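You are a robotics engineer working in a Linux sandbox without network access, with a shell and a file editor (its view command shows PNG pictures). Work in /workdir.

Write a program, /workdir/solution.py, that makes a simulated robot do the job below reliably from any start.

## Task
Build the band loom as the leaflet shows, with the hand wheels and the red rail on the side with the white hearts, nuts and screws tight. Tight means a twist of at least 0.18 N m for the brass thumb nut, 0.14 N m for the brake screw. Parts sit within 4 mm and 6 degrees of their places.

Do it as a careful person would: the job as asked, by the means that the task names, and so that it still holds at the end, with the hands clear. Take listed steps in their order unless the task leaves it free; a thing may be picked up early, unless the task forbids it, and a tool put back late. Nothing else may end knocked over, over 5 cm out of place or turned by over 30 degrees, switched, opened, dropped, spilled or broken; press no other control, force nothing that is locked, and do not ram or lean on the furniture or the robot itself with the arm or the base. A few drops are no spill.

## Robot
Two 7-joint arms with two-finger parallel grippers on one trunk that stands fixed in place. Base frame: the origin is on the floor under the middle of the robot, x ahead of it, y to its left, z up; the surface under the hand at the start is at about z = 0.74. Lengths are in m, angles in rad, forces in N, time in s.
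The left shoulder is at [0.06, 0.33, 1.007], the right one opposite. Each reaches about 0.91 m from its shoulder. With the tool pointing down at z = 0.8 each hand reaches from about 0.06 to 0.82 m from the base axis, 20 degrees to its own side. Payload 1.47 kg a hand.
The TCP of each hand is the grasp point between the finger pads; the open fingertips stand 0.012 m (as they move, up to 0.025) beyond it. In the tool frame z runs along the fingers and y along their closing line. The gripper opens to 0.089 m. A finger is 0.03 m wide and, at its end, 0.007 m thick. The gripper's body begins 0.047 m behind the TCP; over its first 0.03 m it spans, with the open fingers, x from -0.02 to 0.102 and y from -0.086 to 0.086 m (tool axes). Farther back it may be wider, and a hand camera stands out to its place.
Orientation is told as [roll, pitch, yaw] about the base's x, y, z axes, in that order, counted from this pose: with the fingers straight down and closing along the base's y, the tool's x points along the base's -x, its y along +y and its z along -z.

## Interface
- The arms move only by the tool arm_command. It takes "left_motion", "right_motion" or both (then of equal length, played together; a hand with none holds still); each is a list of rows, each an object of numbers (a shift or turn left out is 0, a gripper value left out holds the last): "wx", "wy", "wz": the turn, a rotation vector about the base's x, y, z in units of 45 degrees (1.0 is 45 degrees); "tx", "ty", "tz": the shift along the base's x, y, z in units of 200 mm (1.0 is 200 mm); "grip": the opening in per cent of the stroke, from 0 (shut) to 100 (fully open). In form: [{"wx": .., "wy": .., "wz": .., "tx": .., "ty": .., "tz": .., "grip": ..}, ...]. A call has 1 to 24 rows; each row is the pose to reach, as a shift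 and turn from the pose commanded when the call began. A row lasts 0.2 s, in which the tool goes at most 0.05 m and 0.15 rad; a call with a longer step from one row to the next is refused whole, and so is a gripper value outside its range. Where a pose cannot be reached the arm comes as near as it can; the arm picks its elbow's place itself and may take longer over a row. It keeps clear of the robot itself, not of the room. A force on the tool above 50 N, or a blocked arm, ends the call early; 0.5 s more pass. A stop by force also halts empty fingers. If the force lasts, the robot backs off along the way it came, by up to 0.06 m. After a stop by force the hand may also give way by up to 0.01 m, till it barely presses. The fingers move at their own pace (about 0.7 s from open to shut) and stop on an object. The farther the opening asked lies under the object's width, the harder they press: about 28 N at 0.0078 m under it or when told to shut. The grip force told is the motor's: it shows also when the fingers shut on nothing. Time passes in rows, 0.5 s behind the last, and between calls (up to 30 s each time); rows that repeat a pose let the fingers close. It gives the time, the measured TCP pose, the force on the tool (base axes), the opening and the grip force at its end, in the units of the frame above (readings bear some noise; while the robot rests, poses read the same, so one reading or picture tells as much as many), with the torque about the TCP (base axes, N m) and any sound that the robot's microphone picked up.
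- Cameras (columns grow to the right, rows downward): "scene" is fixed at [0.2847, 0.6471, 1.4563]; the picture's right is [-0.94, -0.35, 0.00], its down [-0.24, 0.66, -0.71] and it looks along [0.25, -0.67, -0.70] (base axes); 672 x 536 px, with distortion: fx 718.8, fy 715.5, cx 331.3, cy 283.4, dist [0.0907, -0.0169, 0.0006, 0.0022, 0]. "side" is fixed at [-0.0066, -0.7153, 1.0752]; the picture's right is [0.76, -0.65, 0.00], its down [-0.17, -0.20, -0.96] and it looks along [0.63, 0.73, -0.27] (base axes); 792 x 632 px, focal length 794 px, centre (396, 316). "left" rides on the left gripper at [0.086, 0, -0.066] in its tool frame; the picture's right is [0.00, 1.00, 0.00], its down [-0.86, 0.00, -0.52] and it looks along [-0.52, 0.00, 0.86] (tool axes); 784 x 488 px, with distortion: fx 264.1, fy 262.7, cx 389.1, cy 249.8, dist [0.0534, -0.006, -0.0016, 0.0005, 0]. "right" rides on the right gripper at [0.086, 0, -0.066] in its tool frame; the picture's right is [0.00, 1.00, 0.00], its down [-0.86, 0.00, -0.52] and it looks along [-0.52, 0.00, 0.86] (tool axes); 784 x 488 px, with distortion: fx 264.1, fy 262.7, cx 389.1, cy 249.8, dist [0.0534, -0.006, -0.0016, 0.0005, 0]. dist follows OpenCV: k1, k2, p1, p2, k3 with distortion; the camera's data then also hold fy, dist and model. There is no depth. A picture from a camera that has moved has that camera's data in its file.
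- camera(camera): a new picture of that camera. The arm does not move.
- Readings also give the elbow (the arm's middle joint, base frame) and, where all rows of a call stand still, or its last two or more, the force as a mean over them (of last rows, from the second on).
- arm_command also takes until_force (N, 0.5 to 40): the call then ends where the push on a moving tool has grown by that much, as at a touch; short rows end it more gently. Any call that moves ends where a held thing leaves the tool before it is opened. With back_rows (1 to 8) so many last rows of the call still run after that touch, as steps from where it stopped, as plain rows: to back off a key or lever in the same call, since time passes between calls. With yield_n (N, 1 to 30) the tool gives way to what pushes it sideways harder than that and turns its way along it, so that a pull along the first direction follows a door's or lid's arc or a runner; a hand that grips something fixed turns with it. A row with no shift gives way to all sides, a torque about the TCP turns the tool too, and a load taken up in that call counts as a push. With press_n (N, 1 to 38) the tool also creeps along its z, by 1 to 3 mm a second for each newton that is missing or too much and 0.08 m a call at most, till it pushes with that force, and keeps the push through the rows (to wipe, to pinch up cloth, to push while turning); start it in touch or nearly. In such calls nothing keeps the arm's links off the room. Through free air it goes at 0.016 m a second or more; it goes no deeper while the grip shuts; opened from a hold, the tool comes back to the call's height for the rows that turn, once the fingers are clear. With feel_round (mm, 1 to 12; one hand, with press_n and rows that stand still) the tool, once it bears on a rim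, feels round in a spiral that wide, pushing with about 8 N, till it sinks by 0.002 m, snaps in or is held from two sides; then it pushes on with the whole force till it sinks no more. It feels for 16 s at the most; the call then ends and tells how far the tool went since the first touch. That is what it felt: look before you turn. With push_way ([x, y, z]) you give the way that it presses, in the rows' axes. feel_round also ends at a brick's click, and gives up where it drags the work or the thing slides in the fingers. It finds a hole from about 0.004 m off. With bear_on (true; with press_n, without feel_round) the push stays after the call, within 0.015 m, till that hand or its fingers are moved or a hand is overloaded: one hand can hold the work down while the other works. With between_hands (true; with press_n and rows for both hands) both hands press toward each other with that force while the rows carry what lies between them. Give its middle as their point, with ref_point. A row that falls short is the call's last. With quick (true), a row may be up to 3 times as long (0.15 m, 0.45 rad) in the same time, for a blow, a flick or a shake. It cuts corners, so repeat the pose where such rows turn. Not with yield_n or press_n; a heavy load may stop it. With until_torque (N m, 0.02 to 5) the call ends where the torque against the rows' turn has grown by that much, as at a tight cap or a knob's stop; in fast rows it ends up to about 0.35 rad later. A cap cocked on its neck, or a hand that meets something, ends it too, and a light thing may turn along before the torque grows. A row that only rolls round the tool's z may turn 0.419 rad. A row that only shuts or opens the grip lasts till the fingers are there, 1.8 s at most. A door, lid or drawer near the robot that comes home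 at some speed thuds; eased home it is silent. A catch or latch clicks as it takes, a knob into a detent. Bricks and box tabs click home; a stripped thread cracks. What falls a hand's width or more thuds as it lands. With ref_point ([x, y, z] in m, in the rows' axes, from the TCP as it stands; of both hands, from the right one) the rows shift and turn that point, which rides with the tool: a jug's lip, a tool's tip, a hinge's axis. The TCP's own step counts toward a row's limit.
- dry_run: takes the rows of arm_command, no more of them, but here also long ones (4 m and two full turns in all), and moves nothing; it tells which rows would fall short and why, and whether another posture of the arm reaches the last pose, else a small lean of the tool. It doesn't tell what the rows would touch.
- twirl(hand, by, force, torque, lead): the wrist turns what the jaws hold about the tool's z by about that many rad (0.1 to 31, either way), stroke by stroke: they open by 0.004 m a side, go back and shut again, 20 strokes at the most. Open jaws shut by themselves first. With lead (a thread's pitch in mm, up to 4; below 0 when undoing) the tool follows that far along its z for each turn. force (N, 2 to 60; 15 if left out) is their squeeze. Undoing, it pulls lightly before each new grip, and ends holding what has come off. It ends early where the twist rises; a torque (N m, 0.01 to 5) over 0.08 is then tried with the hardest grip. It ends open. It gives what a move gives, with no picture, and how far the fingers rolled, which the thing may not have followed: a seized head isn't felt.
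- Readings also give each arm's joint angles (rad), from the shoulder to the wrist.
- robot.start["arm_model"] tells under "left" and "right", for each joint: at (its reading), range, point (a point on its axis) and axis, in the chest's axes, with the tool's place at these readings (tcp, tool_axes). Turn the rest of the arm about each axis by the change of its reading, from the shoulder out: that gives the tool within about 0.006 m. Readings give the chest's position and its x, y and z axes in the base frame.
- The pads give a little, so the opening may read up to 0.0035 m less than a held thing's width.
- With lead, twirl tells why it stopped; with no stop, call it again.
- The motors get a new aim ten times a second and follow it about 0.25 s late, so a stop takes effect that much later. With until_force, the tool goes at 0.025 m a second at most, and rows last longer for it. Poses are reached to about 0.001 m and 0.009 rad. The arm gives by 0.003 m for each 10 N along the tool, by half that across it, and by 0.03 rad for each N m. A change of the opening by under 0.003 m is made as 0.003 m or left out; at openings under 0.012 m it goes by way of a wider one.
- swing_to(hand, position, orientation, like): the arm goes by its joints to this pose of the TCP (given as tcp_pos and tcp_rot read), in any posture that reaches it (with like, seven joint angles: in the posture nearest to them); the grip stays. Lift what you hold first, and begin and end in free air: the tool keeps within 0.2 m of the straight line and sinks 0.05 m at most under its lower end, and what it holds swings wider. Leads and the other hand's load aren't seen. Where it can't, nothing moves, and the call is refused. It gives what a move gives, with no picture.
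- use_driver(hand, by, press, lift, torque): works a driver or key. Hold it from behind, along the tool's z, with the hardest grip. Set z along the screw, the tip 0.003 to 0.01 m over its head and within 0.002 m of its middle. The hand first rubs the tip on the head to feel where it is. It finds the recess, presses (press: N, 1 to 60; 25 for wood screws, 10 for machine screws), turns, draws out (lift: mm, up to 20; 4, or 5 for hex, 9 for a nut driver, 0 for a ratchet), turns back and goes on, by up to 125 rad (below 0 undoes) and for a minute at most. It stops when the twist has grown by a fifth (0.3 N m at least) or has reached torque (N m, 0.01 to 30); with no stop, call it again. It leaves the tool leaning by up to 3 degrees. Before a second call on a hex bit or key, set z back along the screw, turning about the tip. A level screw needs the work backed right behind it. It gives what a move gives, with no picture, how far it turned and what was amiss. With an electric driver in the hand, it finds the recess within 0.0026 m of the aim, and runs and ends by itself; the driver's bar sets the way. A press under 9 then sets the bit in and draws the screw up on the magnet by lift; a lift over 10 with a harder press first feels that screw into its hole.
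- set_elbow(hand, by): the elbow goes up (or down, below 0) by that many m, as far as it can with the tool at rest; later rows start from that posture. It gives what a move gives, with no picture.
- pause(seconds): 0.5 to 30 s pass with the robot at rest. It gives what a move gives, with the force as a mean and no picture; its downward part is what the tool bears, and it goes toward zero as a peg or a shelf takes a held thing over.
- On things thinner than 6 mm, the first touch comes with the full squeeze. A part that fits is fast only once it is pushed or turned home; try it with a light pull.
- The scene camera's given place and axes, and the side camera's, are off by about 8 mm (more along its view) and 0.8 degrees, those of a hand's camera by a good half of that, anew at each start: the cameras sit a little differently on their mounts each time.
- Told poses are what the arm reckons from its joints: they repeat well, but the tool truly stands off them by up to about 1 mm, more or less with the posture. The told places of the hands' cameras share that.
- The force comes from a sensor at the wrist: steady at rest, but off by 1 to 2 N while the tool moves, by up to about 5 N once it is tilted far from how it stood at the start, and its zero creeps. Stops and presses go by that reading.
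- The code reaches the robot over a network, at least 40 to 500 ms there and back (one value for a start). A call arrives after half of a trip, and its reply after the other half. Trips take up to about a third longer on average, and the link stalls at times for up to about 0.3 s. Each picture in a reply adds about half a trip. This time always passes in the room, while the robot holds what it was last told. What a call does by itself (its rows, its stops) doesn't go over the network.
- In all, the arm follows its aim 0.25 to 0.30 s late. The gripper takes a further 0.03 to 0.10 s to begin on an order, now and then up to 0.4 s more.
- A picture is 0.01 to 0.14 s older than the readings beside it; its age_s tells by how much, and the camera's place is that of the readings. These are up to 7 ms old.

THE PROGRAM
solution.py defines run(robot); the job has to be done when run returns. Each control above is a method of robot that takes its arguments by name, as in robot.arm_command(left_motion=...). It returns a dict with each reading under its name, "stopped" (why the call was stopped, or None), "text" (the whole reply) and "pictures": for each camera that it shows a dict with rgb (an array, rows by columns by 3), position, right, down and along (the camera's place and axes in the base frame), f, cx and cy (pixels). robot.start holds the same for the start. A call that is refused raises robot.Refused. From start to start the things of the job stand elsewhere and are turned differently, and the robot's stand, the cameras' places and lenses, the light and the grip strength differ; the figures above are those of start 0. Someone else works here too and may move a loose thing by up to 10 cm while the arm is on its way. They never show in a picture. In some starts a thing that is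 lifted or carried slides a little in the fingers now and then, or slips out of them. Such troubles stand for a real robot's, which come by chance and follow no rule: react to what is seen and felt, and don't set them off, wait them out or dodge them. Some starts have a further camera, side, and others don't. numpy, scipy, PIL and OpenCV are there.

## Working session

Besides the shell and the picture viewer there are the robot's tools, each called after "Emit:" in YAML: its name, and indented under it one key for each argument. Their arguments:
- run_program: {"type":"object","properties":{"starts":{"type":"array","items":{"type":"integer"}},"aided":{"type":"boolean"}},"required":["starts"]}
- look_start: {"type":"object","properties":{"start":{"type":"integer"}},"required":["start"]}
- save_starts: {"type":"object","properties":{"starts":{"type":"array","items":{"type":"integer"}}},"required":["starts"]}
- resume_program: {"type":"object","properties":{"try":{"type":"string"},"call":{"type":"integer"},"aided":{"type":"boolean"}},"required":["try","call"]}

Start 0 reads:
time: 0.0
left_tcp_pos: [0.4519, 0.1017, 1.0068]
left_tcp_rot: [-0.002, -0.002, 0.0]
left_contact_force: [0.0, 0.0, 0.0]
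left_wrist_torque: [0.0, 0.0, 0.0]
left_finger_gap: 0.0888
left_grasp_force: 0.0
left_joint angles: [0.476, -0.08, 0.049, 2.014, 0.005, 1.204, -2.618]
left_elbow: [0.085, 0.3138, 1.3029]
right_tcp_pos: [0.4445, -0.219, 1.0776]
right_tcp_rot: [-0.002, 0.002, 0.0]
right_contact_force: [0.0, 0.0, 0.0]
right_wrist_torque: [0.0, 0.0, 0.0]
right_finger_gap: 0.0888
right_grasp_force: 0.1
right_joint angles: [1.714, -0.709, -1.009, 1.957, -0.583, 1.609, -2.328]
right_elbow: [0.128, -0.4921, 1.2481]
chest position: [0.0001, -0.0001, 1.007]
chest axes: [[1.0, -0.0004, 0.0], [0.0004, 1.0, 0.0], [0.0, 0.0, 1.0]]
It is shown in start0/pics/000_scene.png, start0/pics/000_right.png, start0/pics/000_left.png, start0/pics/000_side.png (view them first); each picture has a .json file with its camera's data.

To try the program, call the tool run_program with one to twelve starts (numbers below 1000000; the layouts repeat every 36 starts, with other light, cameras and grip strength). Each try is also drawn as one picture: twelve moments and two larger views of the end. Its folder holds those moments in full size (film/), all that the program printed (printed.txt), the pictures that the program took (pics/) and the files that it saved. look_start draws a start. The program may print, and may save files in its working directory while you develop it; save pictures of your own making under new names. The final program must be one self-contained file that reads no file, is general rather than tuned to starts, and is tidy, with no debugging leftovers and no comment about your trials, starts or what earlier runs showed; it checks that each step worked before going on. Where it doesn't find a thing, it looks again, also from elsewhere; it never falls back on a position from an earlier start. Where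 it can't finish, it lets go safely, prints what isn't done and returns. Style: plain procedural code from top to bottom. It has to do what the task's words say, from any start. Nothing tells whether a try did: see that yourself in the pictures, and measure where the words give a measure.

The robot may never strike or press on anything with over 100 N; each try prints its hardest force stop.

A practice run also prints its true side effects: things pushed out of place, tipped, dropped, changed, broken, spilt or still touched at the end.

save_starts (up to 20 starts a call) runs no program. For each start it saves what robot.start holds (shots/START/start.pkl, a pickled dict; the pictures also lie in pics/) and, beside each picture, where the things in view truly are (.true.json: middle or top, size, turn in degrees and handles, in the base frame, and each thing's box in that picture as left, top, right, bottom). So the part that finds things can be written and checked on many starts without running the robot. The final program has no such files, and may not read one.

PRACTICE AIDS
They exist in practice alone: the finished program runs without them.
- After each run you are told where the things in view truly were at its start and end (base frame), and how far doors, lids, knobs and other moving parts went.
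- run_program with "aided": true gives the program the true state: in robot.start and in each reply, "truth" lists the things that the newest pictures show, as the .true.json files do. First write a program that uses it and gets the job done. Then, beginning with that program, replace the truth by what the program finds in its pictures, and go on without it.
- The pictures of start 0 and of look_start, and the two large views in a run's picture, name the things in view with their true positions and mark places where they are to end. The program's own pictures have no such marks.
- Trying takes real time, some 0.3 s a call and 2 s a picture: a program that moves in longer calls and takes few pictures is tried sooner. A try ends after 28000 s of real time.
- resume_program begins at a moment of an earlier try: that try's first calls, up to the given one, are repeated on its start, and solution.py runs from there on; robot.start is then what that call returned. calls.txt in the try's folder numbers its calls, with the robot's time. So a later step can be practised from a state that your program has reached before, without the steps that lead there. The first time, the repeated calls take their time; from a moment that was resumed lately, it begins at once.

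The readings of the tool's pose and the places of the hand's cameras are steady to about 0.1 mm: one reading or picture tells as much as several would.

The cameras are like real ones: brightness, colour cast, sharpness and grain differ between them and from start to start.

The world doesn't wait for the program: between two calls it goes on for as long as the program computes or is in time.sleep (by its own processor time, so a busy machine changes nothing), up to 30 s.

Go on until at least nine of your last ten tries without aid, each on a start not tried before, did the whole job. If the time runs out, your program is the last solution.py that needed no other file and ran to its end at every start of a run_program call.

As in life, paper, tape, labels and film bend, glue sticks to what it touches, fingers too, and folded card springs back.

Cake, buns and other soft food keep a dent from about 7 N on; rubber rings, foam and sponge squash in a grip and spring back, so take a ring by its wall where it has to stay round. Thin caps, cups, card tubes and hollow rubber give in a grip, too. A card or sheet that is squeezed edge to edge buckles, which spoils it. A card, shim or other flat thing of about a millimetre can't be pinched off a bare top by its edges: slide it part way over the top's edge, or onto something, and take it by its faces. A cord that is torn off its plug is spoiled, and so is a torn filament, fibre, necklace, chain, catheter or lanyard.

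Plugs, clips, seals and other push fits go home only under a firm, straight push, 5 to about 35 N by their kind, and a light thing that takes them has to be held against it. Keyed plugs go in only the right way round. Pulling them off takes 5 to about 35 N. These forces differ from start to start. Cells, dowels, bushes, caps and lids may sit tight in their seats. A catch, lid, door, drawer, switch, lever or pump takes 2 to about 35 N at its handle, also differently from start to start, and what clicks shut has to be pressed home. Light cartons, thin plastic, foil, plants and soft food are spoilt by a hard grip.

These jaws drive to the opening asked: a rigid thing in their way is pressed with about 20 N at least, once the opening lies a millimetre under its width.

```bash
cd /workdir && ls -laR . | head -50 && nproc && free -g && python3 -c "import cv2, scipy, numpy; print(cv2.__version__, scipy.__version__, numpy.__version__)"
```

```text
.:
total 16
drwxr-xr-x  4 agent agent 4096 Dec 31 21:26 .
drwxr-xr-x 22 root  root  4096 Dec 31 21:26 ..
drwxr-xr-x  2 agent agent 4096 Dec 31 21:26 pics
drwxr-xr-x  3 agent agent 4096 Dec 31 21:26 start0

./pics:
total 8
drwxr-xr-x 2 agent agent 4096 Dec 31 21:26 .
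drwxr-xr-x 4 agent agent 4096 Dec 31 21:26 ..

./start0:
total 12
drwxr-xr-x 3 agent agent 4096 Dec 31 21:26 .
drwxr-xr-x 4 agent agent 4096 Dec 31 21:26 ..
drwxr-xr-x 2 agent agent 4096 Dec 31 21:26 pics

./start0/pics:
total 2384
drwxr-xr-x 2 agent agent   4096 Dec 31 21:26 .
drwxr-xr-x 3 agent agent   4096 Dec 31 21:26 ..
-rw-r--r-- 1 agent agent    273 Jan  1  1970 000_left.json
-rw-r--r-- 1 agent agent 576736 Jan  1  1970 000_left.png
-rw-r--r-- 1 agent agent    273 Jan  1  1970 000_right.json
-rw-r--r-- 1 agent agent 492728 Jan  1  1970 000_right.png
-rw-r--r-- 1 agent agent    275 Jan  1  1970 000_scene.json
-rw-r--r-- 1 agent agent 503531 Jan  1  1970 000_scene.png
-rw-r--r-- 1 agent agent    198 Jan  1  1970 000_side.json
-rw-r--r-- 1 agent agent 837181 Jan  1  1970 000_side.png
2
               total        used        free      shared  buff/cache   available
Mem:               3           0           3           0           0           3
Swap:              0           0           0
4.12.0 1.16.1 2.3.5
```

View /workdir/start0/pics/000_scene.png

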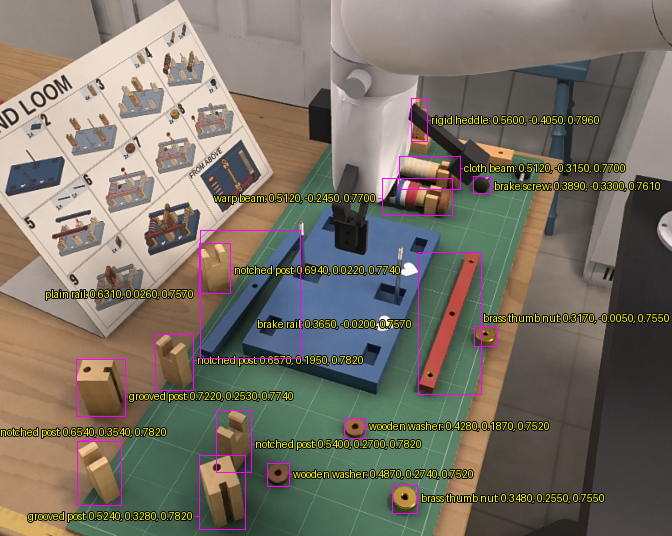

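View /workdir/start0/pics/000_right.png

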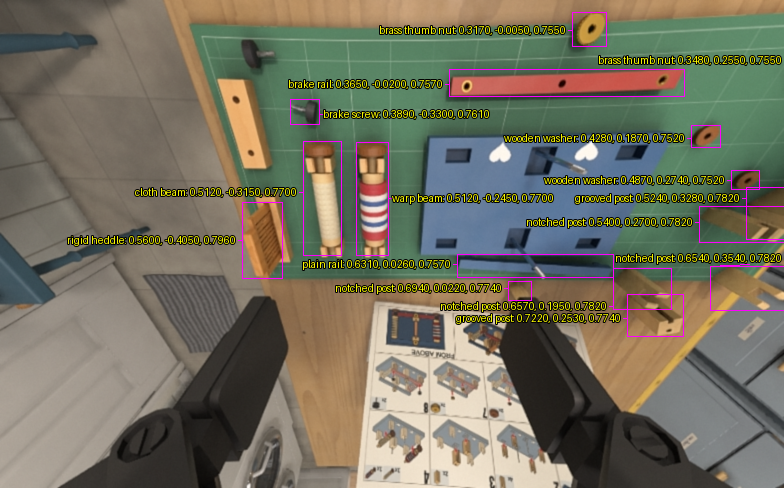

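View /workdir/start0/pics/000_left.png

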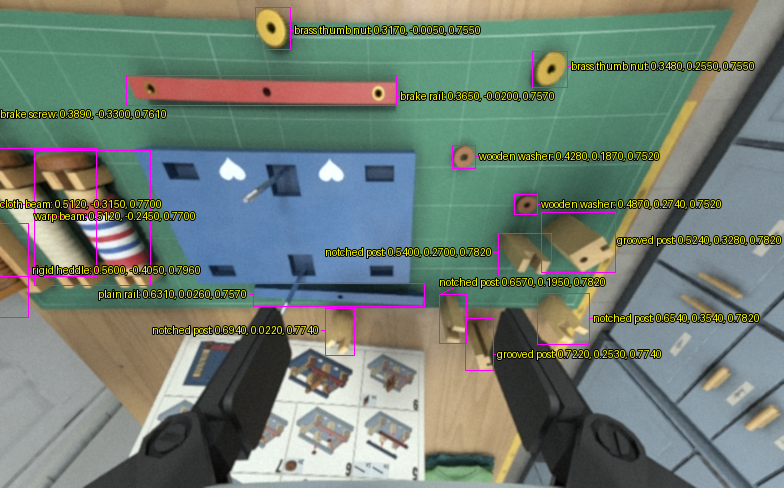

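View /workdir/start0/pics/000_side.png

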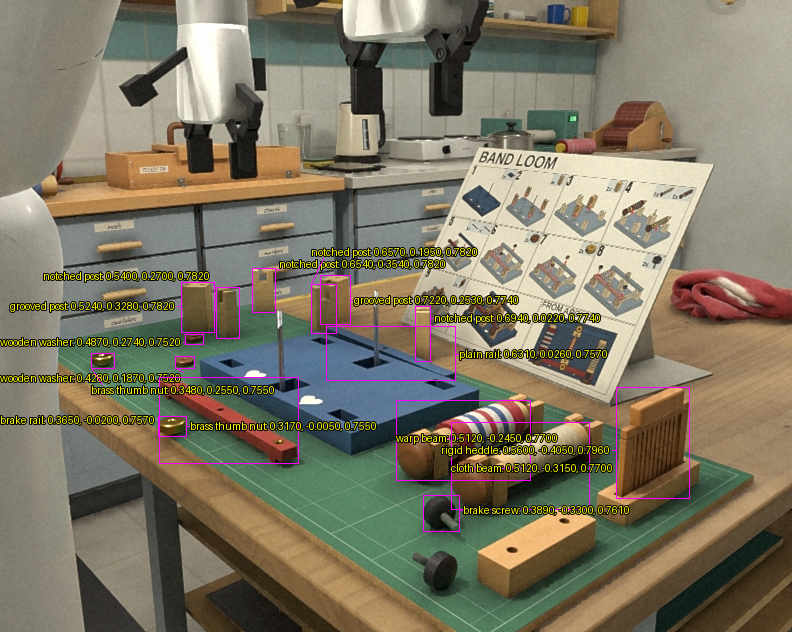

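Emit:
save_starts:
  starts: [0,1,2,3,4,5,6,7,8,9,10,11,12,13,14,15,16,17,18,19]

```text
shots/0: start.pkl, pics/000_scene.true.json, pics/000_right.true.json, pics/000_left.true.json, pics/000_side.true.json
shots/1: start.pkl, pics/000_scene.true.json, pics/000_right.true.json, pics/000_left.true.json, pics/000_side.true.json
shots/2: start.pkl, pics/000_scene.true.json, pics/000_right.true.json, pics/000_left.true.json, pics/000_side.true.json
shots/3: start.pkl, pics/000_scene.true.json, pics/000_right.true.json, pics/000_left.true.json, pics/000_side.true.json
shots/4: start.pkl, pics/000_scene.true.json, pics/000_right.true.json, pics/000_left.true.json, pics/000_side.true.json
shots/5: start.pkl, pics/000_scene.true.json, pics/000_right.true.json, pics/000_left.true.json, pics/000_side.true.json
shots/6: start.pkl, pics/000_scene.true.json, pics/000_right.true.json, pics/000_left.true.json, pics/000_side.true.json
shots/7: start.pkl, pics/000_scene.true.json, pics/000_right.true.json, pics/000_left.true.json, pics/000_side.true.json
shots/8: start.pkl, pics/000_scene.true.json, pics/000_right.true.json, pics/000_left.true.json, pics/000_side.true.json
shots/9: start.pkl, pics/000_scene.true.json, pics/000_right.true.json, pics/000_left.true.json, pics/000_side.true.json
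shots/10: start.pkl, pics/000_scene.true.json, pics/000_right.true.json, pics/000_left.true.json, pics/000_side.true.json
shots/11: start.pkl, pics/000_scene.true.json, pics/000_right.true.json, pics/000_left.true.json, pics/000_side.true.json
shots/12: start.pkl, pics/000_scene.true.json, pics/000_right.true.json, pics/000_left.true.json, pics/000_side.true.json
shots/13: start.pkl, pics/000_scene.true.json, pics/000_right.true.json, pics/000_left.true.json, pics/000_side.true.json
shots/14: start.pkl, pics/000_scene.true.json, pics/000_right.true.json, pics/000_left.true.json, pics/000_side.true.json
shots/15: start.pkl, pics/000_scene.true.json, pics/000_right.true.json, pics/000_left.true.json, pics/000_side.true.json
shots/16: start.pkl, pics/000_scene.true.json, pics/000_right.true.json, pics/000_left.true.json, pics/000_side.true.json
shots/17: start.pkl, pics/000_scene.true.json, pics/000_right.true.json, pics/000_left.true.json, pics/000_side.true.json
shots/18: start.pkl, pics/000_scene.true.json, pics/000_right.true.json, pics/000_left.true.json, pics/000_side.true.json
shots/19: start.pkl, pics/000_scene.true.json, pics/000_right.true.json, pics/000_left.true.json, pics/000_side.true.json
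```

```bash
cd /workdir && cat start0/pics/*.json; echo; ls -R shots | head -40; cat shots/0/pics/000_scene.true.json
```

```text
{"position": [0.366, 0.1015, 1.0727], "right": [0.0002, 1.0, -0.0018], "down": [0.8546, 0.0008, 0.5194], "along": [0.5194, -0.0017, -0.8546], "f": 264.1, "cx": 389.1, "cy": 249.8, "fy": 262.7, "dist": [0.0534, -0.006, -0.0016, 0.0005, 0], "model": "radial", "age_s": 0.027}{"position": [0.358, -0.2186, 1.1434], "right": [0.0007, 1.0, -0.0019], "down": [0.8565, 0.0004, 0.5161], "along": [0.5161, -0.002, -0.8565], "f": 264.1, "cx": 389.1, "cy": 249.8, "fy": 262.7, "dist": [0.0534, -0.006, -0.0016, 0.0005, 0], "model": "radial", "age_s": 0.039}{"position": [0.2847, 0.6471, 1.4563], "right": [-0.938, -0.3467, 0.0], "down": [-0.2434, 0.6585, -0.7121], "along": [0.2469, -0.668, -0.7021], "f": 718.8, "cx": 331.3, "cy": 283.4, "fy": 715.5, "dist": [0.0907, -0.0169, 0.0006, 0.0022, 0], "model": "radial", "age_s": 0.104}{"position": [-0.0066, -0.7153, 1.0752], "right": [0.7567, -0.6538, 0.0], "down": [-0.1748, -0.2023, -0.9636], "along": [0.63, 0.7291, -0.2674], "f": 793.5, "cx": 396.0, "cy": 316.0, "age_s": 0.064}
shots:
0
1
10
11
12
13
14
15
16
17
18
19
2
3
4
5
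6
7
8
9

shots/0:
pics
start.pkl

shots/0/pics:
000_left.json
000_left.png
000_left.true.json
000_right.json
000_right.png
000_right.true.json
000_scene.json
000_scene.png
000_scene.true.json
000_side.json
000_side.png
000_side.true.json

{"time_s": 0.0, "things": [{"name": "notched post", "centre": [0.694, 0.022, 0.774], "size": [0.032, 0.018, 0.068], "yaw": 49.0, "tilt": 0, "foot_top_z": [0.74, 0.808], "box": [199, 243, 230, 293]}, {"name": "notched post", "centre": [0.54, 0.27, 0.782], "size": [0.032, 0.018, 0.068], "yaw": -97.0, "tilt": 0, "foot_top_z": [0.748, 0.816], "box": [216, 410, 251, 472]}, {"name": "notched post", "centre": [0.654, 0.354, 0.782], "size": [0.032, 0.018, 0.068], "yaw": 150.0, "tilt": 0, "foot_top_z": [0.748, 0.816], "box": [77, 441, 121, 505]}, {"name": "notched post", "centre": [0.657, 0.195, 0.782], "size": [0.032, 0.018, 0.068], "yaw": 167.0, "tilt": 0, "foot_top_z": [0.748, 0.816], "box": [155, 334, 193, 390]}, {"name": "grooved post", "centre": [0.524, 0.328, 0.782], "size": [0.032, 0.036, 0.068], "yaw": -136.0, "tilt": 0, "foot_top_z": [0.748, 0.816], "box": [199, 455, 245, 529]}, {"name": "wooden washer", "centre": [0.428, 0.187, 0.752], "size": [0.024, 0.023, 0.008], "yaw": 14.0, "tilt": 0, "foot_top_z": [0.748, 0.756], "box": [344, 418, 365, 438]}, {"name": "grooved post", "centre": [0.722, 0.253, 0.774], "size": [0.032, 0.036, 0.068], "yaw": -70.0, "tilt": 0, "foot_top_z": [0.74, 0.808], "box": [76, 359, 125, 416]}, {"name": "wooden washer", "centre": [0.487, 0.274, 0.752], "size": [0.024, 0.023, 0.008], "yaw": 171.0, "tilt": 0, "foot_top_z": [0.748, 0.756], "box": [267, 463, 289, 486]}, {"name": "warp beam", "centre": [0.512, -0.245, 0.77], "size": [0.039, 0.039, 0.173], "yaw": -90.0, "tilt": 90, "foot_top_z": [0.75, 0.79], "box": [382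, 178, 452, 215]}, {"name": "cloth beam", "centre": [0.512, -0.315, 0.77], "size": [0.039, 0.039, 0.173], "yaw": -90.0, "tilt": 90, "foot_top_z": [0.75, 0.79], "box": [399, 156, 460, 189]}, {"name": "brake rail", "centre": [0.365, -0.02, 0.757], "size": [0.256, 0.018, 0.018], "yaw": -90.0, "tilt": 0, "foot_top_z": [0.748, 0.766], "box": [418, 252, 481, 394]}, {"name": "plain rail", "centre": [0.631, 0.026, 0.757], "size": [0.256, 0.018, 0.018], "yaw": -94.0, "tilt": 0, "foot_top_z": [0.748, 0.766], "box": [200, 230, 300, 358]}, {"name": "rigid heddle", "centre": [0.56, -0.405, 0.796], "size": [0.012, 0.096, 0.09], "yaw": -90.0, "tilt": 0, "foot_top_z": [0.751, 0.841], "box": [411, 98, 427, 141]}, {"name": "brass thumb nut", "centre": [0.317, -0.005, 0.755], "size": [0.027, 0.025, 0.014], "yaw": -24.0, "tilt": 0, "foot_top_z": [0.748, 0.762], "box": [474, 326, 496, 346]}, {"name": "brass thumb nut", "centre": [0.348, 0.255, 0.755], "size": [0.027, 0.025, 0.014], "yaw": 123.0, "tilt": 0, "foot_top_z": [0.748, 0.762], "box": [392, 485, 417, 513]}, {"name": "brake screw", "centre": [0.389, -0.33, 0.761], "size": [0.026, 0.026, 0.032], "yaw": -70.0, "tilt": 90, "foot_top_z": [0.748, 0.774], "box": [473, 176, 490, 193]}]}
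```

```bash
cd /workdir && python3 -c "
import pickle, json
s=pickle.load(open('shots/0/start.pkl','rb'))
for k,v in s.items():
    if k!='pictures': print(k, v)
for k,v in s['pictures'].items(): print(k, {a:(b if a!='rgb' else b.shape) for a,b in v.items()})
"; cat shots/0/pics/000_side.true.json; python3 -c "
from PIL import Image
im=Image.open('/workdir/shots/0/pics/000_side.png').crop((400,135,730,415)).resize((1320,1120),Image.LANCZOS); im.save('/workdir/pics/leaf_side.png')
im=Image.open('/workdir/shots/0/pics/000_scene.png').crop((0,0,290,340)).resize((1160,1360),Image.LANCZOS); im.save('/workdir/pics/leaf_scene.png')
"
```

```text
stopped None
text time: 0.0
left_tcp_pos: [0.4519, 0.1017, 1.0068]
left_tcp_rot: [-0.002, -0.002, 0.0]
left_contact_force: [0.0, 0.0, 0.0]
left_wrist_torque: [0.0, 0.0, 0.0]
left_finger_gap: 0.0888
left_grasp_force: 0.0
left_joint angles: [0.476, -0.08, 0.049, 2.014, 0.005, 1.204, -2.618]
left_elbow: [0.085, 0.3138, 1.3029]
right_tcp_pos: [0.4445, -0.219, 1.0776]
right_tcp_rot: [-0.002, 0.002, 0.0]
right_contact_force: [0.0, 0.0, 0.0]
right_wrist_torque: [0.0, 0.0, 0.0]
right_finger_gap: 0.0888
right_grasp_force: 0.1
right_joint angles: [1.714, -0.709, -1.009, 1.957, -0.583, 1.609, -2.328]
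right_elbow: [0.128, -0.4921, 1.2481]
chest position: [0.0001, -0.0001, 1.007]
chest axes: [[1.0, -0.0004, 0.0], [0.0004, 1.0, 0.0], [0.0, 0.0, 1.0]]
time 0.0
left_tcp_pos [0.4519, 0.1017, 1.0068]
left_tcp_rot [-0.002, -0.002, 0.0]
left_contact_force [0.0, 0.0, 0.0]
left_wrist_torque [0.0, 0.0, 0.0]
left_finger_gap 0.0888
left_grasp_force 0.0
left_joint angles [0.476, -0.08, 0.049, 2.014, 0.005, 1.204, -2.618]
left_elbow [0.085, 0.3138, 1.3029]
right_tcp_pos [0.4445, -0.219, 1.0776]
right_tcp_rot [-0.002, 0.002, 0.0]
right_contact_force [0.0, 0.0, 0.0]
right_wrist_torque [0.0, 0.0, 0.0]
right_finger_gap 0.0888
right_grasp_force 0.1
right_joint angles [1.714, -0.709, -1.009, 1.957, -0.583, 1.609, -2.328]
right_elbow [0.128, -0.4921, 1.2481]
chest position [0.0001, -0.0001, 1.007]
chest axes [[1.0, -0.0004, 0.0], [0.0004, 1.0, 0.0], [0.0, 0.0, 1.0]]
arm_model {'left': {'at': [0.47613, -0.07941, 0.04904, 2.01463, 0.00489, 1.20428, -2.61799], 'range': [[-3.05433, 3.05433], [-2.02458, 2.05949], [-3.05433, 3.05433], [-0.05236, 3.15905], [-3.05433, 3.05433], [-1.65806, 3.10669], [-3.05433, 3.05433]], 'point': [[0.06, 0.33, 0.0], [0.06, 0.33, 0.0], [0.0393, 0.3407, 0.2921], [0.0846, 0.3144, 0.2962], [0.3855, 0.1404, 0.2466], [0.3855, 0.1404, 0.2466], [0.4515, 0.1022, 0.1497]], 'axis': [[0.0, 0.0, -1.0], [0.4583, 0.8888, 0.0], [0.0706, -0.0364, -0.9968], [0.5011, 0.8654, 0.0039], [-0.8092, 0.467, 0.3564], [0.4997, 0.8662, -0.0006], [-0.0014, 0.0015, 1.0]], 'slides': [False, False, False, False, False, False, False], 'tcp': [0.4517, 0.102, -0.0001], 'tool_axes': [[-1.0, -0.0003, -0.0014], [-0.0003, 1.0, -0.0015], [0.0014, -0.0015, -1.0]]}, 'right': {'at': [1.71461, -0.70948, -1.00845, 1.95686, -0.58311, 1.60954, -2.32809], 'range': [[-3.05433, 3.05433], [-2.02458, 2.05949], [-3.05433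, 3.05433], [-0.05236, 3.15905], [-3.05433, 3.05433], [-1.65806, 3.10669], [-3.05433, 3.05433]], 'point': [[0.06, -0.33, 0.0], [0.06, -0.33, 0.0], [0.0873, -0.5189, 0.2223], [0.1283, -0.4915, 0.2405], [0.3929, -0.2739, 0.3175], [0.3929, -0.2739, 0.3175], [0.4449, -0.2188, 0.2203]], 'axis': [[0.0, 0.0, 1.0], [-0.9897, -0.1433, 0.0], [0.0933, -0.6447, 0.7587], [-0.6197, 0.5589, 0.5511], [0.6868, 0.726, 0.036], [-0.7265, 0.6872, 0.0009], [-0.0025, -0.0014, -1.0]], 'slides': [False, False, False, False, False, False, False], 'tcp': [0.4445, -0.219, 0.0705], 'tool_axes': [[-1.0, 0.0003, 0.0025], [0.0003, 1.0, -0.0014], [-0.0025, -0.0014, -1.0]]}}
scene {'position': array([0.2847, 0.6471, 1.4563]), 'right': array([-0.938 , -0.3467,  0.    ]), 'down': array([-0.2434,  0.6585, -0.7121]), 'along': array([ 0.2469, -0.668 , -0.7021]), 'f': 718.8, 'cx': 331.3, 'cy': 283.4, 'fy': 715.5, 'dist': array([ 0.0907, -0.0169,  0.0006,  0.0022,  0.    ]), 'model': 'radial', 'age_s': 0.104, 'rgb': (536, 672, 3)}
right {'position': array([ 0.358 , -0.2186,  1.1434]), 'right': array([ 7.0e-04,  1.0e+00, -1.9e-03]), 'down': array([8.565e-01, 4.000e-04, 5.161e-01]), 'along': array([ 0.5161, -0.002 , -0.8565]), 'f': 264.1, 'cx': 389.1, 'cy': 249.8, 'fy': 262.7, 'dist': array([ 0.0534, -0.006 , -0.0016,  0.0005,  0.    ]), 'model': 'radial', 'age_s': 0.039, 'rgb': (488, 784, 3)}
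left {'position': array([0.366 , 0.1015, 1.0727]), 'right': array([ 2.0e-04,  1.0e+00, -1.8e-03]), 'down': array([8.546e-01, 8.000e-04, 5.194e-01]), 'along': array([ 0.5194, -0.0017, -0.8546]), 'f': 264.1, 'cx': 389.1, 'cy': 249.8, 'fy': 262.7, 'dist': array([ 0.0534, -0.006 , -0.0016,  0.0005,  0.    ]), 'model': 'radial', 'age_s': 0.027, 'rgb': (488, 784, 3)}
side {'position': array([-0.0066, -0.7153,  1.0752]), 'right': array([ 0.7567, -0.6538,  0.    ]), 'down': array([-0.1748, -0.2023, -0.9636]), 'along': array([ 0.63  ,  0.7291, -0.2674]), 'f': 793.5, 'cx': 396.0, 'cy': 316.0, 'age_s': 0.064, 'rgb': (632, 792, 3)}
{"time_s": 0.0, "things": [{"name": "notched post", "centre": [0.694, 0.022, 0.774], "size": [0.032, 0.018, 0.068], "yaw": 49.0, "tilt": 0, "foot_top_z": [0.74, 0.808], "box": [415, 306, 430, 361]}, {"name": "notched post", "centre": [0.54, 0.27, 0.782], "size": [0.032, 0.018, 0.068], "yaw": -97.0, "tilt": 0, "foot_top_z": [0.748, 0.816], "box": [216, 287, 239, 338]}, {"name": "notched post", "centre": [0.654, 0.354, 0.782], "size": [0.032, 0.018, 0.068], "yaw": 150.0, "tilt": 0, "foot_top_z": [0.748, 0.816], "box": [252, 268, 275, 312]}, {"name": "notched post", "centre": [0.657, 0.195, 0.782], "size": [0.032, 0.018, 0.068], "yaw": 167.0, "tilt": 0, "foot_top_z": [0.748, 0.816], "box": [311, 284, 336, 333]}, {"name": "grooved post", "centre": [0.524, 0.328, 0.782], "size": [0.032, 0.036, 0.068], "yaw": -136.0, "tilt": 0, "foot_top_z": [0.748, 0.816], "box": [181, 282, 214, 332]}, {"name": "wooden washer", "centre": [0.428, 0.187, 0.752], "size": [0.024, 0.023, 0.008], "yaw": 14.0, "tilt": 0, "foot_top_z": [0.748, 0.756], "box": [175, 356, 194, 368]}, {"name": "grooved post", "centre": [0.722, 0.253, 0.774], "size": [0.032, 0.036, 0.068], "yaw": -70.0, "tilt":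 0, "foot_top_z": [0.74, 0.808], "box": [320, 275, 350, 324]}, {"name": "wooden washer", "centre": [0.487, 0.274, 0.752], "size": [0.024, 0.023, 0.008], "yaw": 171.0, "tilt": 0, "foot_top_z": [0.748, 0.756], "box": [185, 334, 203, 344]}, {"name": "warp beam", "centre": [0.512, -0.245, 0.77], "size": [0.039, 0.039, 0.173], "yaw": -90.0, "tilt": 90, "foot_top_z": [0.75, 0.79], "box": [396, 400, 530, 480]}, {"name": "cloth beam", "centre": [0.512, -0.315, 0.77], "size": [0.039, 0.039, 0.173], "yaw": -90.0, "tilt": 90, "foot_top_z": [0.75, 0.79], "box": [451, 422, 589, 509]}, {"name": "brake rail", "centre": [0.365, -0.02, 0.757], "size": [0.256, 0.018, 0.018], "yaw": -90.0, "tilt": 0, "foot_top_z": [0.748, 0.766], "box": [159, 377, 298, 463]}, {"name": "plain rail", "centre": [0.631, 0.026, 0.757], "size": [0.256, 0.018, 0.018], "yaw": -94.0, "tilt": 0, "foot_top_z": [0.748, 0.766], "box": [326, 326, 455, 380]}, {"name": "rigid heddle", "centre": [0.56, -0.405, 0.796], "size": [0.012, 0.096, 0.09], "yaw": -90.0, "tilt": 0, "foot_top_z": [0.751, 0.841], "box": [616, 387, 689, 498]}, {"name": "brass thumb nut", "centre": [0.317, -0.005, 0.755], "size": [0.027, 0.025, 0.014], "yaw": -24.0, "tilt": 0, "foot_top_z": [0.748, 0.762], "box": [158, 416, 186, 436]}, {"name": "brass thumb nut", "centre": [0.348, 0.255, 0.755], "size": [0.027, 0.025, 0.014], "yaw": 123.0, "tilt": 0, "foot_top_z": [0.748, 0.762], "box": [91, 353, 114, 368]}, {"name": "brake screw", "centre": [0.389, -0.33, 0.761], "size": [0.026, 0.026, 0.032], "yaw": -70.0, "tilt": 90, "foot_top_z": [0.748, 0.774], "box": [423, 495, 459, 531]}]}
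```

View /workdir/pics/leaf_side.png

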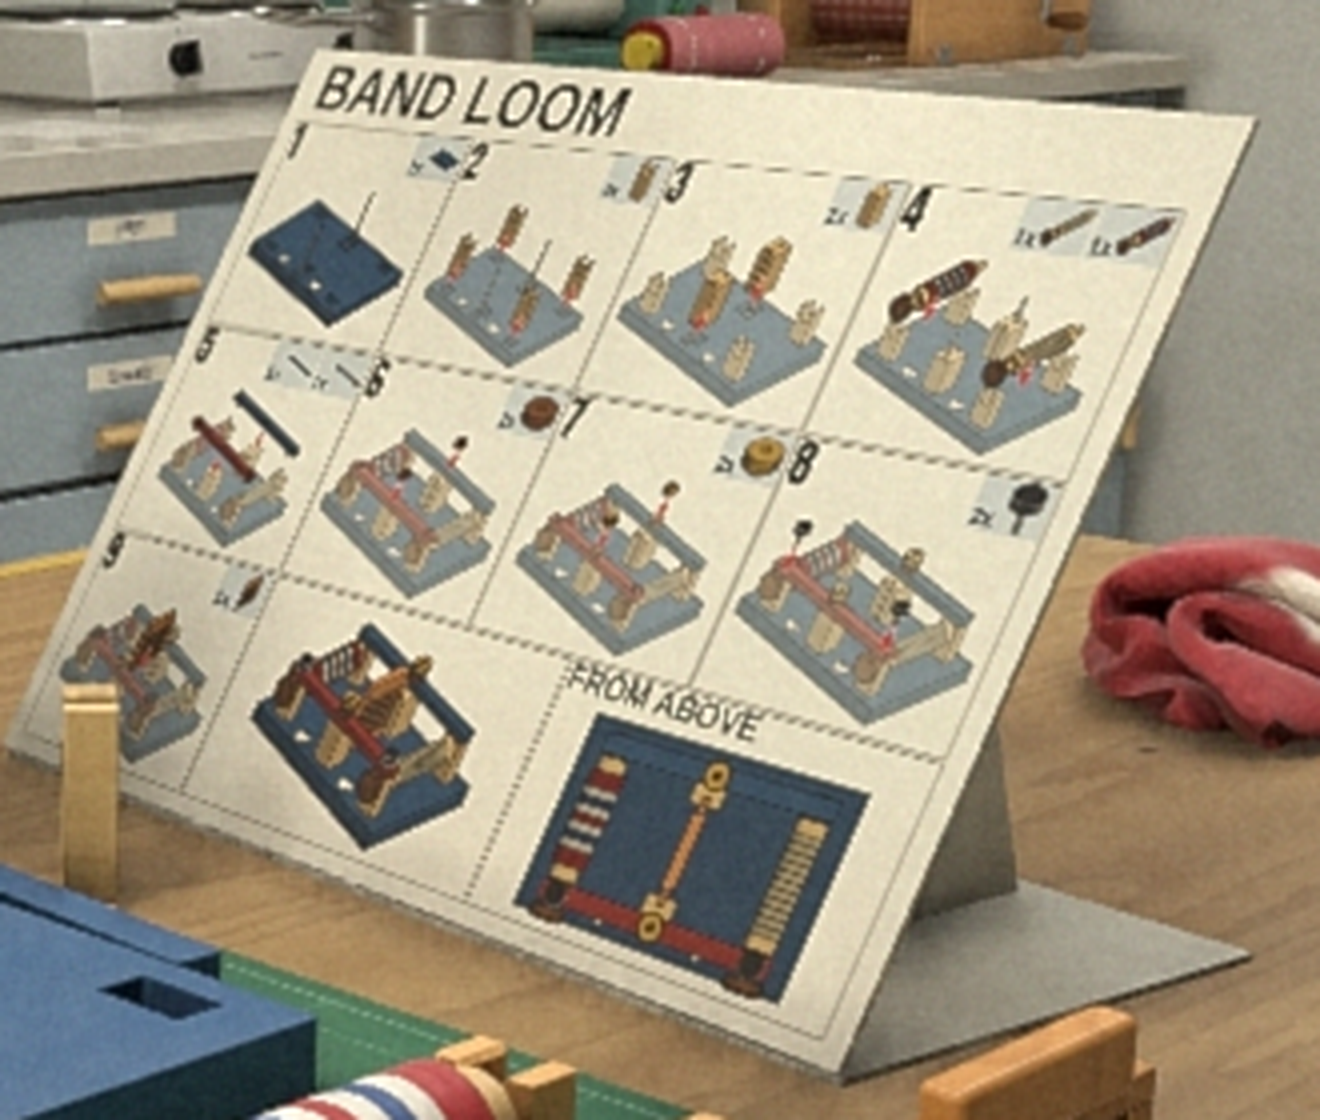

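```bash
cd /workdir && python3 -c "
from PIL import Image, ImageDraw
import os
for g in range(2):
    W=Image.new('RGB',(672*3,536*2))
    for i in range(6):
        s=g*6+i
        im=Image.open(f'shots/{s}/pics/000_scene.png').convert('RGB').resize((672,536))
        ImageDraw.Draw(im).text((5,5),str(s),fill='yellow')
        W.paste(im,((i%3)*672,(i//3)*536))
    W.save(f'pics/m{g}.png')
"
python3 - <<'E'
import json,glob,pickle
for s in range(20):
    T={}
    for f in glob.glob(f'/workdir/shots/{s}/pics/*.true.json'):
        for t in json.load(open(f))['things']:
            T[(t['name'],tuple(t['centre']))]=t
    st=pickle.load(open(f'/workdir/shots/{s}/start.pkl','rb'))
    print('START',s,len(T),st['left_tcp_pos'],st['right_tcp_pos'],st['chest position'],list(st['pictures']))
    if s<6:
      for k in sorted(T): t=T[k]; print('  ',t['name'],t['centre'],t['size'],t['yaw'],t['tilt'])
E
```

```text
START 0 16 [0.4519, 0.1017, 1.0068] [0.4445, -0.219, 1.0776] [0.0001, -0.0001, 1.007] ['scene', 'right', 'left', 'side']
   brake rail [0.365, -0.02, 0.757] [0.256, 0.018, 0.018] -90.0 0
   brake screw [0.389, -0.33, 0.761] [0.026, 0.026, 0.032] -70.0 90
   brass thumb nut [0.317, -0.005, 0.755] [0.027, 0.025, 0.014] -24.0 0
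   brass thumb nut [0.348, 0.255, 0.755] [0.027, 0.025, 0.014] 123.0 0
   cloth beam [0.512, -0.315, 0.77] [0.039, 0.039, 0.173] -90.0 90
   grooved post [0.524, 0.328, 0.782] [0.032, 0.036, 0.068] -136.0 0
   grooved post [0.722, 0.253, 0.774] [0.032, 0.036, 0.068] -70.0 0
   notched post [0.54, 0.27, 0.782] [0.032, 0.018, 0.068] -97.0 0
   notched post [0.654, 0.354, 0.782] [0.032, 0.018, 0.068] 150.0 0
   notched post [0.657, 0.195, 0.782] [0.032, 0.018, 0.068] 167.0 0
   notched post [0.694, 0.022, 0.774] [0.032, 0.018, 0.068] 49.0 0
   plain rail [0.631, 0.026, 0.757] [0.256, 0.018, 0.018] -94.0 0
   rigid heddle [0.56, -0.405, 0.796] [0.012, 0.096, 0.09] -90.0 0
   warp beam [0.512, -0.245, 0.77] [0.039, 0.039, 0.173] -90.0 90
   wooden washer [0.428, 0.187, 0.752] [0.024, 0.023, 0.008] 14.0 0
   wooden washer [0.487, 0.274, 0.752] [0.024, 0.023, 0.008] 171.0 0
START 1 16 [0.4474, 0.1185, 1.05] [0.4128, -0.2094, 1.0759] [0.0001, -0.0001, 1.007] ['scene', 'right', 'left', 'side']
   brake rail [0.415, -0.02, 0.757] [0.256, 0.018, 0.018] -90.0 0
   brake screw [0.678, -0.365, 0.761] [0.026, 0.026, 0.032] 163.0 90
   brass thumb nut [0.374, 0.197, 0.755] [0.027, 0.025, 0.014] 167.0 0
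   brass thumb nut [0.425, 0.354, 0.755] [0.027, 0.025, 0.014] -123.0 0
   cloth beam [0.562, -0.315, 0.77] [0.039, 0.039, 0.173] -90.0 90
   grooved post [0.531, 0.36, 0.782] [0.032, 0.036, 0.068] 149.0 0
   grooved post [0.868, 0.296, 0.774] [0.032, 0.036, 0.068] -49.0 0
   notched post [0.586, 0.303, 0.782] [0.032, 0.018, 0.068] 127.0 0
   notched post [0.61, 0.188, 0.782] [0.032, 0.018, 0.068] -108.0 0
   notched post [0.78, 0.261, 0.749] [0.032, 0.018, 0.068] 101.0 90
   notched post [0.831, 0.22, 0.774] [0.032, 0.018, 0.068] 104.0 0
   plain rail [0.73, -0.238, 0.753] [0.256, 0.018, 0.018] -85.0 2
   rigid heddle [0.61, -0.405, 0.796] [0.012, 0.096, 0.09] -90.0 0
   warp beam [0.562, -0.245, 0.77] [0.039, 0.039, 0.173] -90.0 90
   wooden washer [0.51, 0.27, 0.752] [0.024, 0.023, 0.008] -90.0 0
   wooden washer [0.513, 0.176, 0.752] [0.024, 0.023, 0.008] -76.0 0
START 2 16 [0.3617, 0.15, 1.0877] [0.4268, -0.1792, 1.0641] [0.0002, -0.0001, 1.0068] ['scene', 'right', 'left', 'side']
   brake rail [0.265, 0.08, 0.757] [0.256, 0.018, 0.018] -90.0 0
   brake screw [0.391, -0.271, 0.761] [0.026, 0.026, 0.032] -105.0 90
   brass thumb nut [0.212, 0.224, 0.755] [0.027, 0.025, 0.014] -57.0 0
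   brass thumb nut [0.314, 0.445, 0.755] [0.027, 0.025, 0.014] 19.0 0
   cloth beam [0.412, -0.215, 0.77] [0.039, 0.039, 0.173] -90.0 90
   grooved post [0.389, 0.379, 0.782] [0.032, 0.036, 0.068] -27.0 0
   grooved post [0.689, 0.37, 0.774] [0.032, 0.036, 0.068] -161.0 0
   notched post [0.46, 0.39, 0.782] [0.032, 0.018, 0.068] 130.0 0
   notched post [0.537, 0.296, 0.782] [0.032, 0.018, 0.068] -9.0 0
   notched post [0.607, 0.148, 0.756] [0.032, 0.018, 0.068] -149.0 90
   notched post [0.632, 0.36, 0.749] [0.032, 0.018, 0.068] -115.0 90
   plain rail [0.542, 0.08, 0.757] [0.256, 0.018, 0.018] -90.0 0
   rigid heddle [0.46, -0.305, 0.796] [0.012, 0.096, 0.09] -90.0 0
   warp beam [0.412, -0.145, 0.77] [0.039, 0.039, 0.173] -90.0 90
   wooden washer [0.285, 0.392, 0.752] [0.024, 0.023, 0.008] -161.0 0
   wooden washer [0.378, 0.444, 0.752] [0.024, 0.023, 0.008] -143.0 0
START 3 16 [0.4875, 0.2192, 1.0041] [0.4046, -0.2244, 1.051] [0.0, 0.0002, 1.0071] ['scene', 'right', 'left', 'side']
   brake rail [0.415, 0.03, 0.757] [0.256, 0.018, 0.018] -90.0 0
   brake screw [0.473, -0.313, 0.761] [0.026, 0.026, 0.032] -108.0 90
   brass thumb nut [0.421, 0.216, 0.755] [0.027, 0.025, 0.014] 161.0 0
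   brass thumb nut [0.441, 0.277, 0.755] [0.027, 0.025, 0.014] -153.0 0
   cloth beam [0.562, -0.265, 0.77] [0.039, 0.039, 0.173] -90.0 90
   grooved post [0.581, 0.308, 0.782] [0.032, 0.036, 0.068] 6.0 0
   grooved post [0.76, 0.168, 0.756] [0.032, 0.036, 0.068] -165.0 90
   notched post [0.64, 0.342, 0.782] [0.032, 0.018, 0.068] -134.0 0
   notched post [0.741, 0.234, 0.774] [0.032, 0.018, 0.068] -90.0 0
   notched post [0.764, 0.324, 0.756] [0.032, 0.018, 0.068] -6.0 90
   notched post [0.867, 0.289, 0.774] [0.032, 0.018, 0.068] -83.0 0
   plain rail [0.702, -0.062, 0.757] [0.256, 0.018, 0.018] -92.0 0
   rigid heddle [0.61, -0.355, 0.796] [0.012, 0.096, 0.09] -90.0 0
   warp beam [0.562, -0.195, 0.77] [0.039, 0.039, 0.173] -90.0 90
   wooden washer [0.471, 0.447, 0.752] [0.024, 0.023, 0.008] -106.0 0
   wooden washer [0.518, 0.354, 0.752] [0.024, 0.023, 0.008] -152.0 0
START 4 16 [0.3516, 0.1719, 1.1012] [0.4423, -0.136, 1.0596] [0.0001, 0.0, 1.007] ['scene', 'right', 'left', 'side']
   brake rail [0.315, 0.03, 0.757] [0.256, 0.018, 0.018] -90.0 0
   brake screw [0.346, -0.299, 0.761] [0.026, 0.026, 0.032] -79.0 90
   brass thumb nut [0.263, 0.131, 0.755] [0.027, 0.025, 0.014] 126.0 0
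   brass thumb nut [0.419, 0.257, 0.755] [0.027, 0.025, 0.014] -140.0 0
   cloth beam [0.462, -0.265, 0.77] [0.039, 0.039, 0.173] -90.0 90
   grooved post [0.461, 0.38, 0.782] [0.032, 0.036, 0.068] 153.0 0
   grooved post [0.73, 0.344, 0.774] [0.032, 0.036, 0.068] -109.0 0
   notched post [0.49, 0.32, 0.782] [0.032, 0.018, 0.068] -97.0 0
   notched post [0.585, 0.184, 0.782] [0.032, 0.018, 0.068] 5.0 0
   notched post [0.587, 0.417, 0.782] [0.032, 0.018, 0.068] 104.0 0
   notched post [0.602, 0.244, 0.782] [0.032, 0.018, 0.068] -129.0 0
   plain rail [0.592, 0.03, 0.757] [0.256, 0.018, 0.018] -90.0 0
   rigid heddle [0.51, -0.355, 0.796] [0.012, 0.096, 0.09] -90.0 0
   warp beam [0.462, -0.195, 0.77] [0.039, 0.039, 0.173] -90.0 90
   wooden washer [0.306, 0.418, 0.752] [0.024, 0.023, 0.008] 25.0 0
   wooden washer [0.4, 0.365, 0.752] [0.024, 0.023, 0.008] 5.0 0
START 5 16 [0.4315, 0.3148, 1.0498] [0.4344, -0.1608, 1.0483] [-0.0001, 0.0, 1.007] ['scene', 'right', 'left', 'side']
   brake rail [0.515, 0.185, 0.757] [0.256, 0.018, 0.018] 85.0 0
   brake screw [0.565, -0.223, 0.761] [0.026, 0.026, 0.032] -176.0 90
   brass thumb nut [0.452, 0.181, 0.75] [0.027, 0.025, 0.014] -21.0 40
   brass thumb nut [0.517, 0.494, 0.755] [0.027, 0.025, 0.014] 29.0 0
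   cloth beam [0.662, -0.165, 0.77] [0.039, 0.039, 0.173] -90.0 90
   grooved post [0.703, 0.382, 0.782] [0.032, 0.036, 0.068] 127.0 0
   grooved post [0.709, 0.526, 0.782] [0.032, 0.036, 0.068] -2.0 0
   notched post [0.72, 0.444, 0.782] [0.032, 0.018, 0.068] 81.0 0
   notched post [0.776, 0.377, 0.782] [0.032, 0.018, 0.068] -147.0 0
   notched post [0.802, 0.331, 0.782] [0.032, 0.018, 0.068] 38.0 0
   notched post [0.857, 0.454, 0.774] [0.032, 0.018, 0.068] -164.0 0
   plain rail [0.809, -0.148, 0.757] [0.256, 0.018, 0.018] -81.0 0
   rigid heddle [0.71, -0.255, 0.796] [0.012, 0.096, 0.09] -90.0 0
   warp beam [0.662, -0.095, 0.77] [0.039, 0.039, 0.173] -90.0 90
   wooden washer [0.529, 0.392, 0.752] [0.024, 0.023, 0.008] 151.0 0
   wooden washer [0.631, 0.47, 0.752] [0.024, 0.023, 0.008] -40.0 0
START 6 16 [0.4003, 0.2317, 1.0386] [0.447, -0.119, 1.0307] [0.0, 0.0001, 1.007] ['scene', 'right', 'left', 'side']
START 7 16 [0.4349, 0.1577, 1.0248] [0.3697, -0.1286, 1.0884] [-0.0, 0.0002, 1.0069] ['scene', 'right', 'left', 'side']
START 8 16 [0.4342, 0.1621, 1.0059] [0.399, -0.2355, 1.079] [-0.0, -0.0001, 1.0068] ['scene', 'right', 'left', 'side']
START 9 16 [0.4466, 0.1227, 1.0414] [0.4234, -0.1869, 1.0809] [0.0, 0.0001, 1.0071] ['scene', 'right', 'left', 'side']
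START 10 16 [0.4344, 0.1606, 0.9992] [0.4022, -0.2291, 1.0656] [0.0001, -0.0002, 1.0068] ['scene', 'right', 'left', 'side']
START 11 16 [0.431, 0.169, 1.0387] [0.4142, -0.2067, 1.0866] [0.0, -0.0, 1.007] ['scene', 'right', 'left', 'side']
START 12 16 [0.4409, 0.2314, 1.0549] [0.3638, -0.1455, 1.0831] [0.0, -0.0001, 1.0071] ['scene', 'right', 'left', 'side']
START 13 16 [0.4134, 0.2075, 1.0854] [0.4179, -0.1995, 1.035] [0.0001, 0.0001, 1.007] ['scene', 'right', 'left', 'side']
START 14 16 [0.4194, 0.195, 1.0248] [0.4212, -0.1915, 1.0822] [0.0001, -0.0, 1.0071] ['scene', 'right', 'left', 'side']
START 15 16 [0.4623, 0.2303, 1.0295] [0.4144, -0.2065, 1.022] [0.0001, -0.0, 1.0072] ['scene', 'right', 'left', 'side']
START 16 16 [0.4465, 0.1222, 1.0601] [0.4072, -0.2194, 1.0637] [-0.0, 0.0001, 1.0071] ['scene', 'right', 'left', 'side']
START 17 16 [0.4227, 0.1885, 1.0425] [0.4474, -0.1173, 1.0014] [0.0001, -0.0, 1.0071] ['scene', 'right', 'left', 'side']
START 18 16 [0.429, 0.1737, 1.0299] [0.4393, -0.1466, 1.0641] [0.0001, 0.0, 1.007] ['scene', 'right', 'left', 'side']
START 19 16 [0.4014, 0.23, 1.0871] [0.4399, -0.1445, 1.0433] [-0.0001, -0.0001, 1.007] ['scene', 'right', 'left', 'side']
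```

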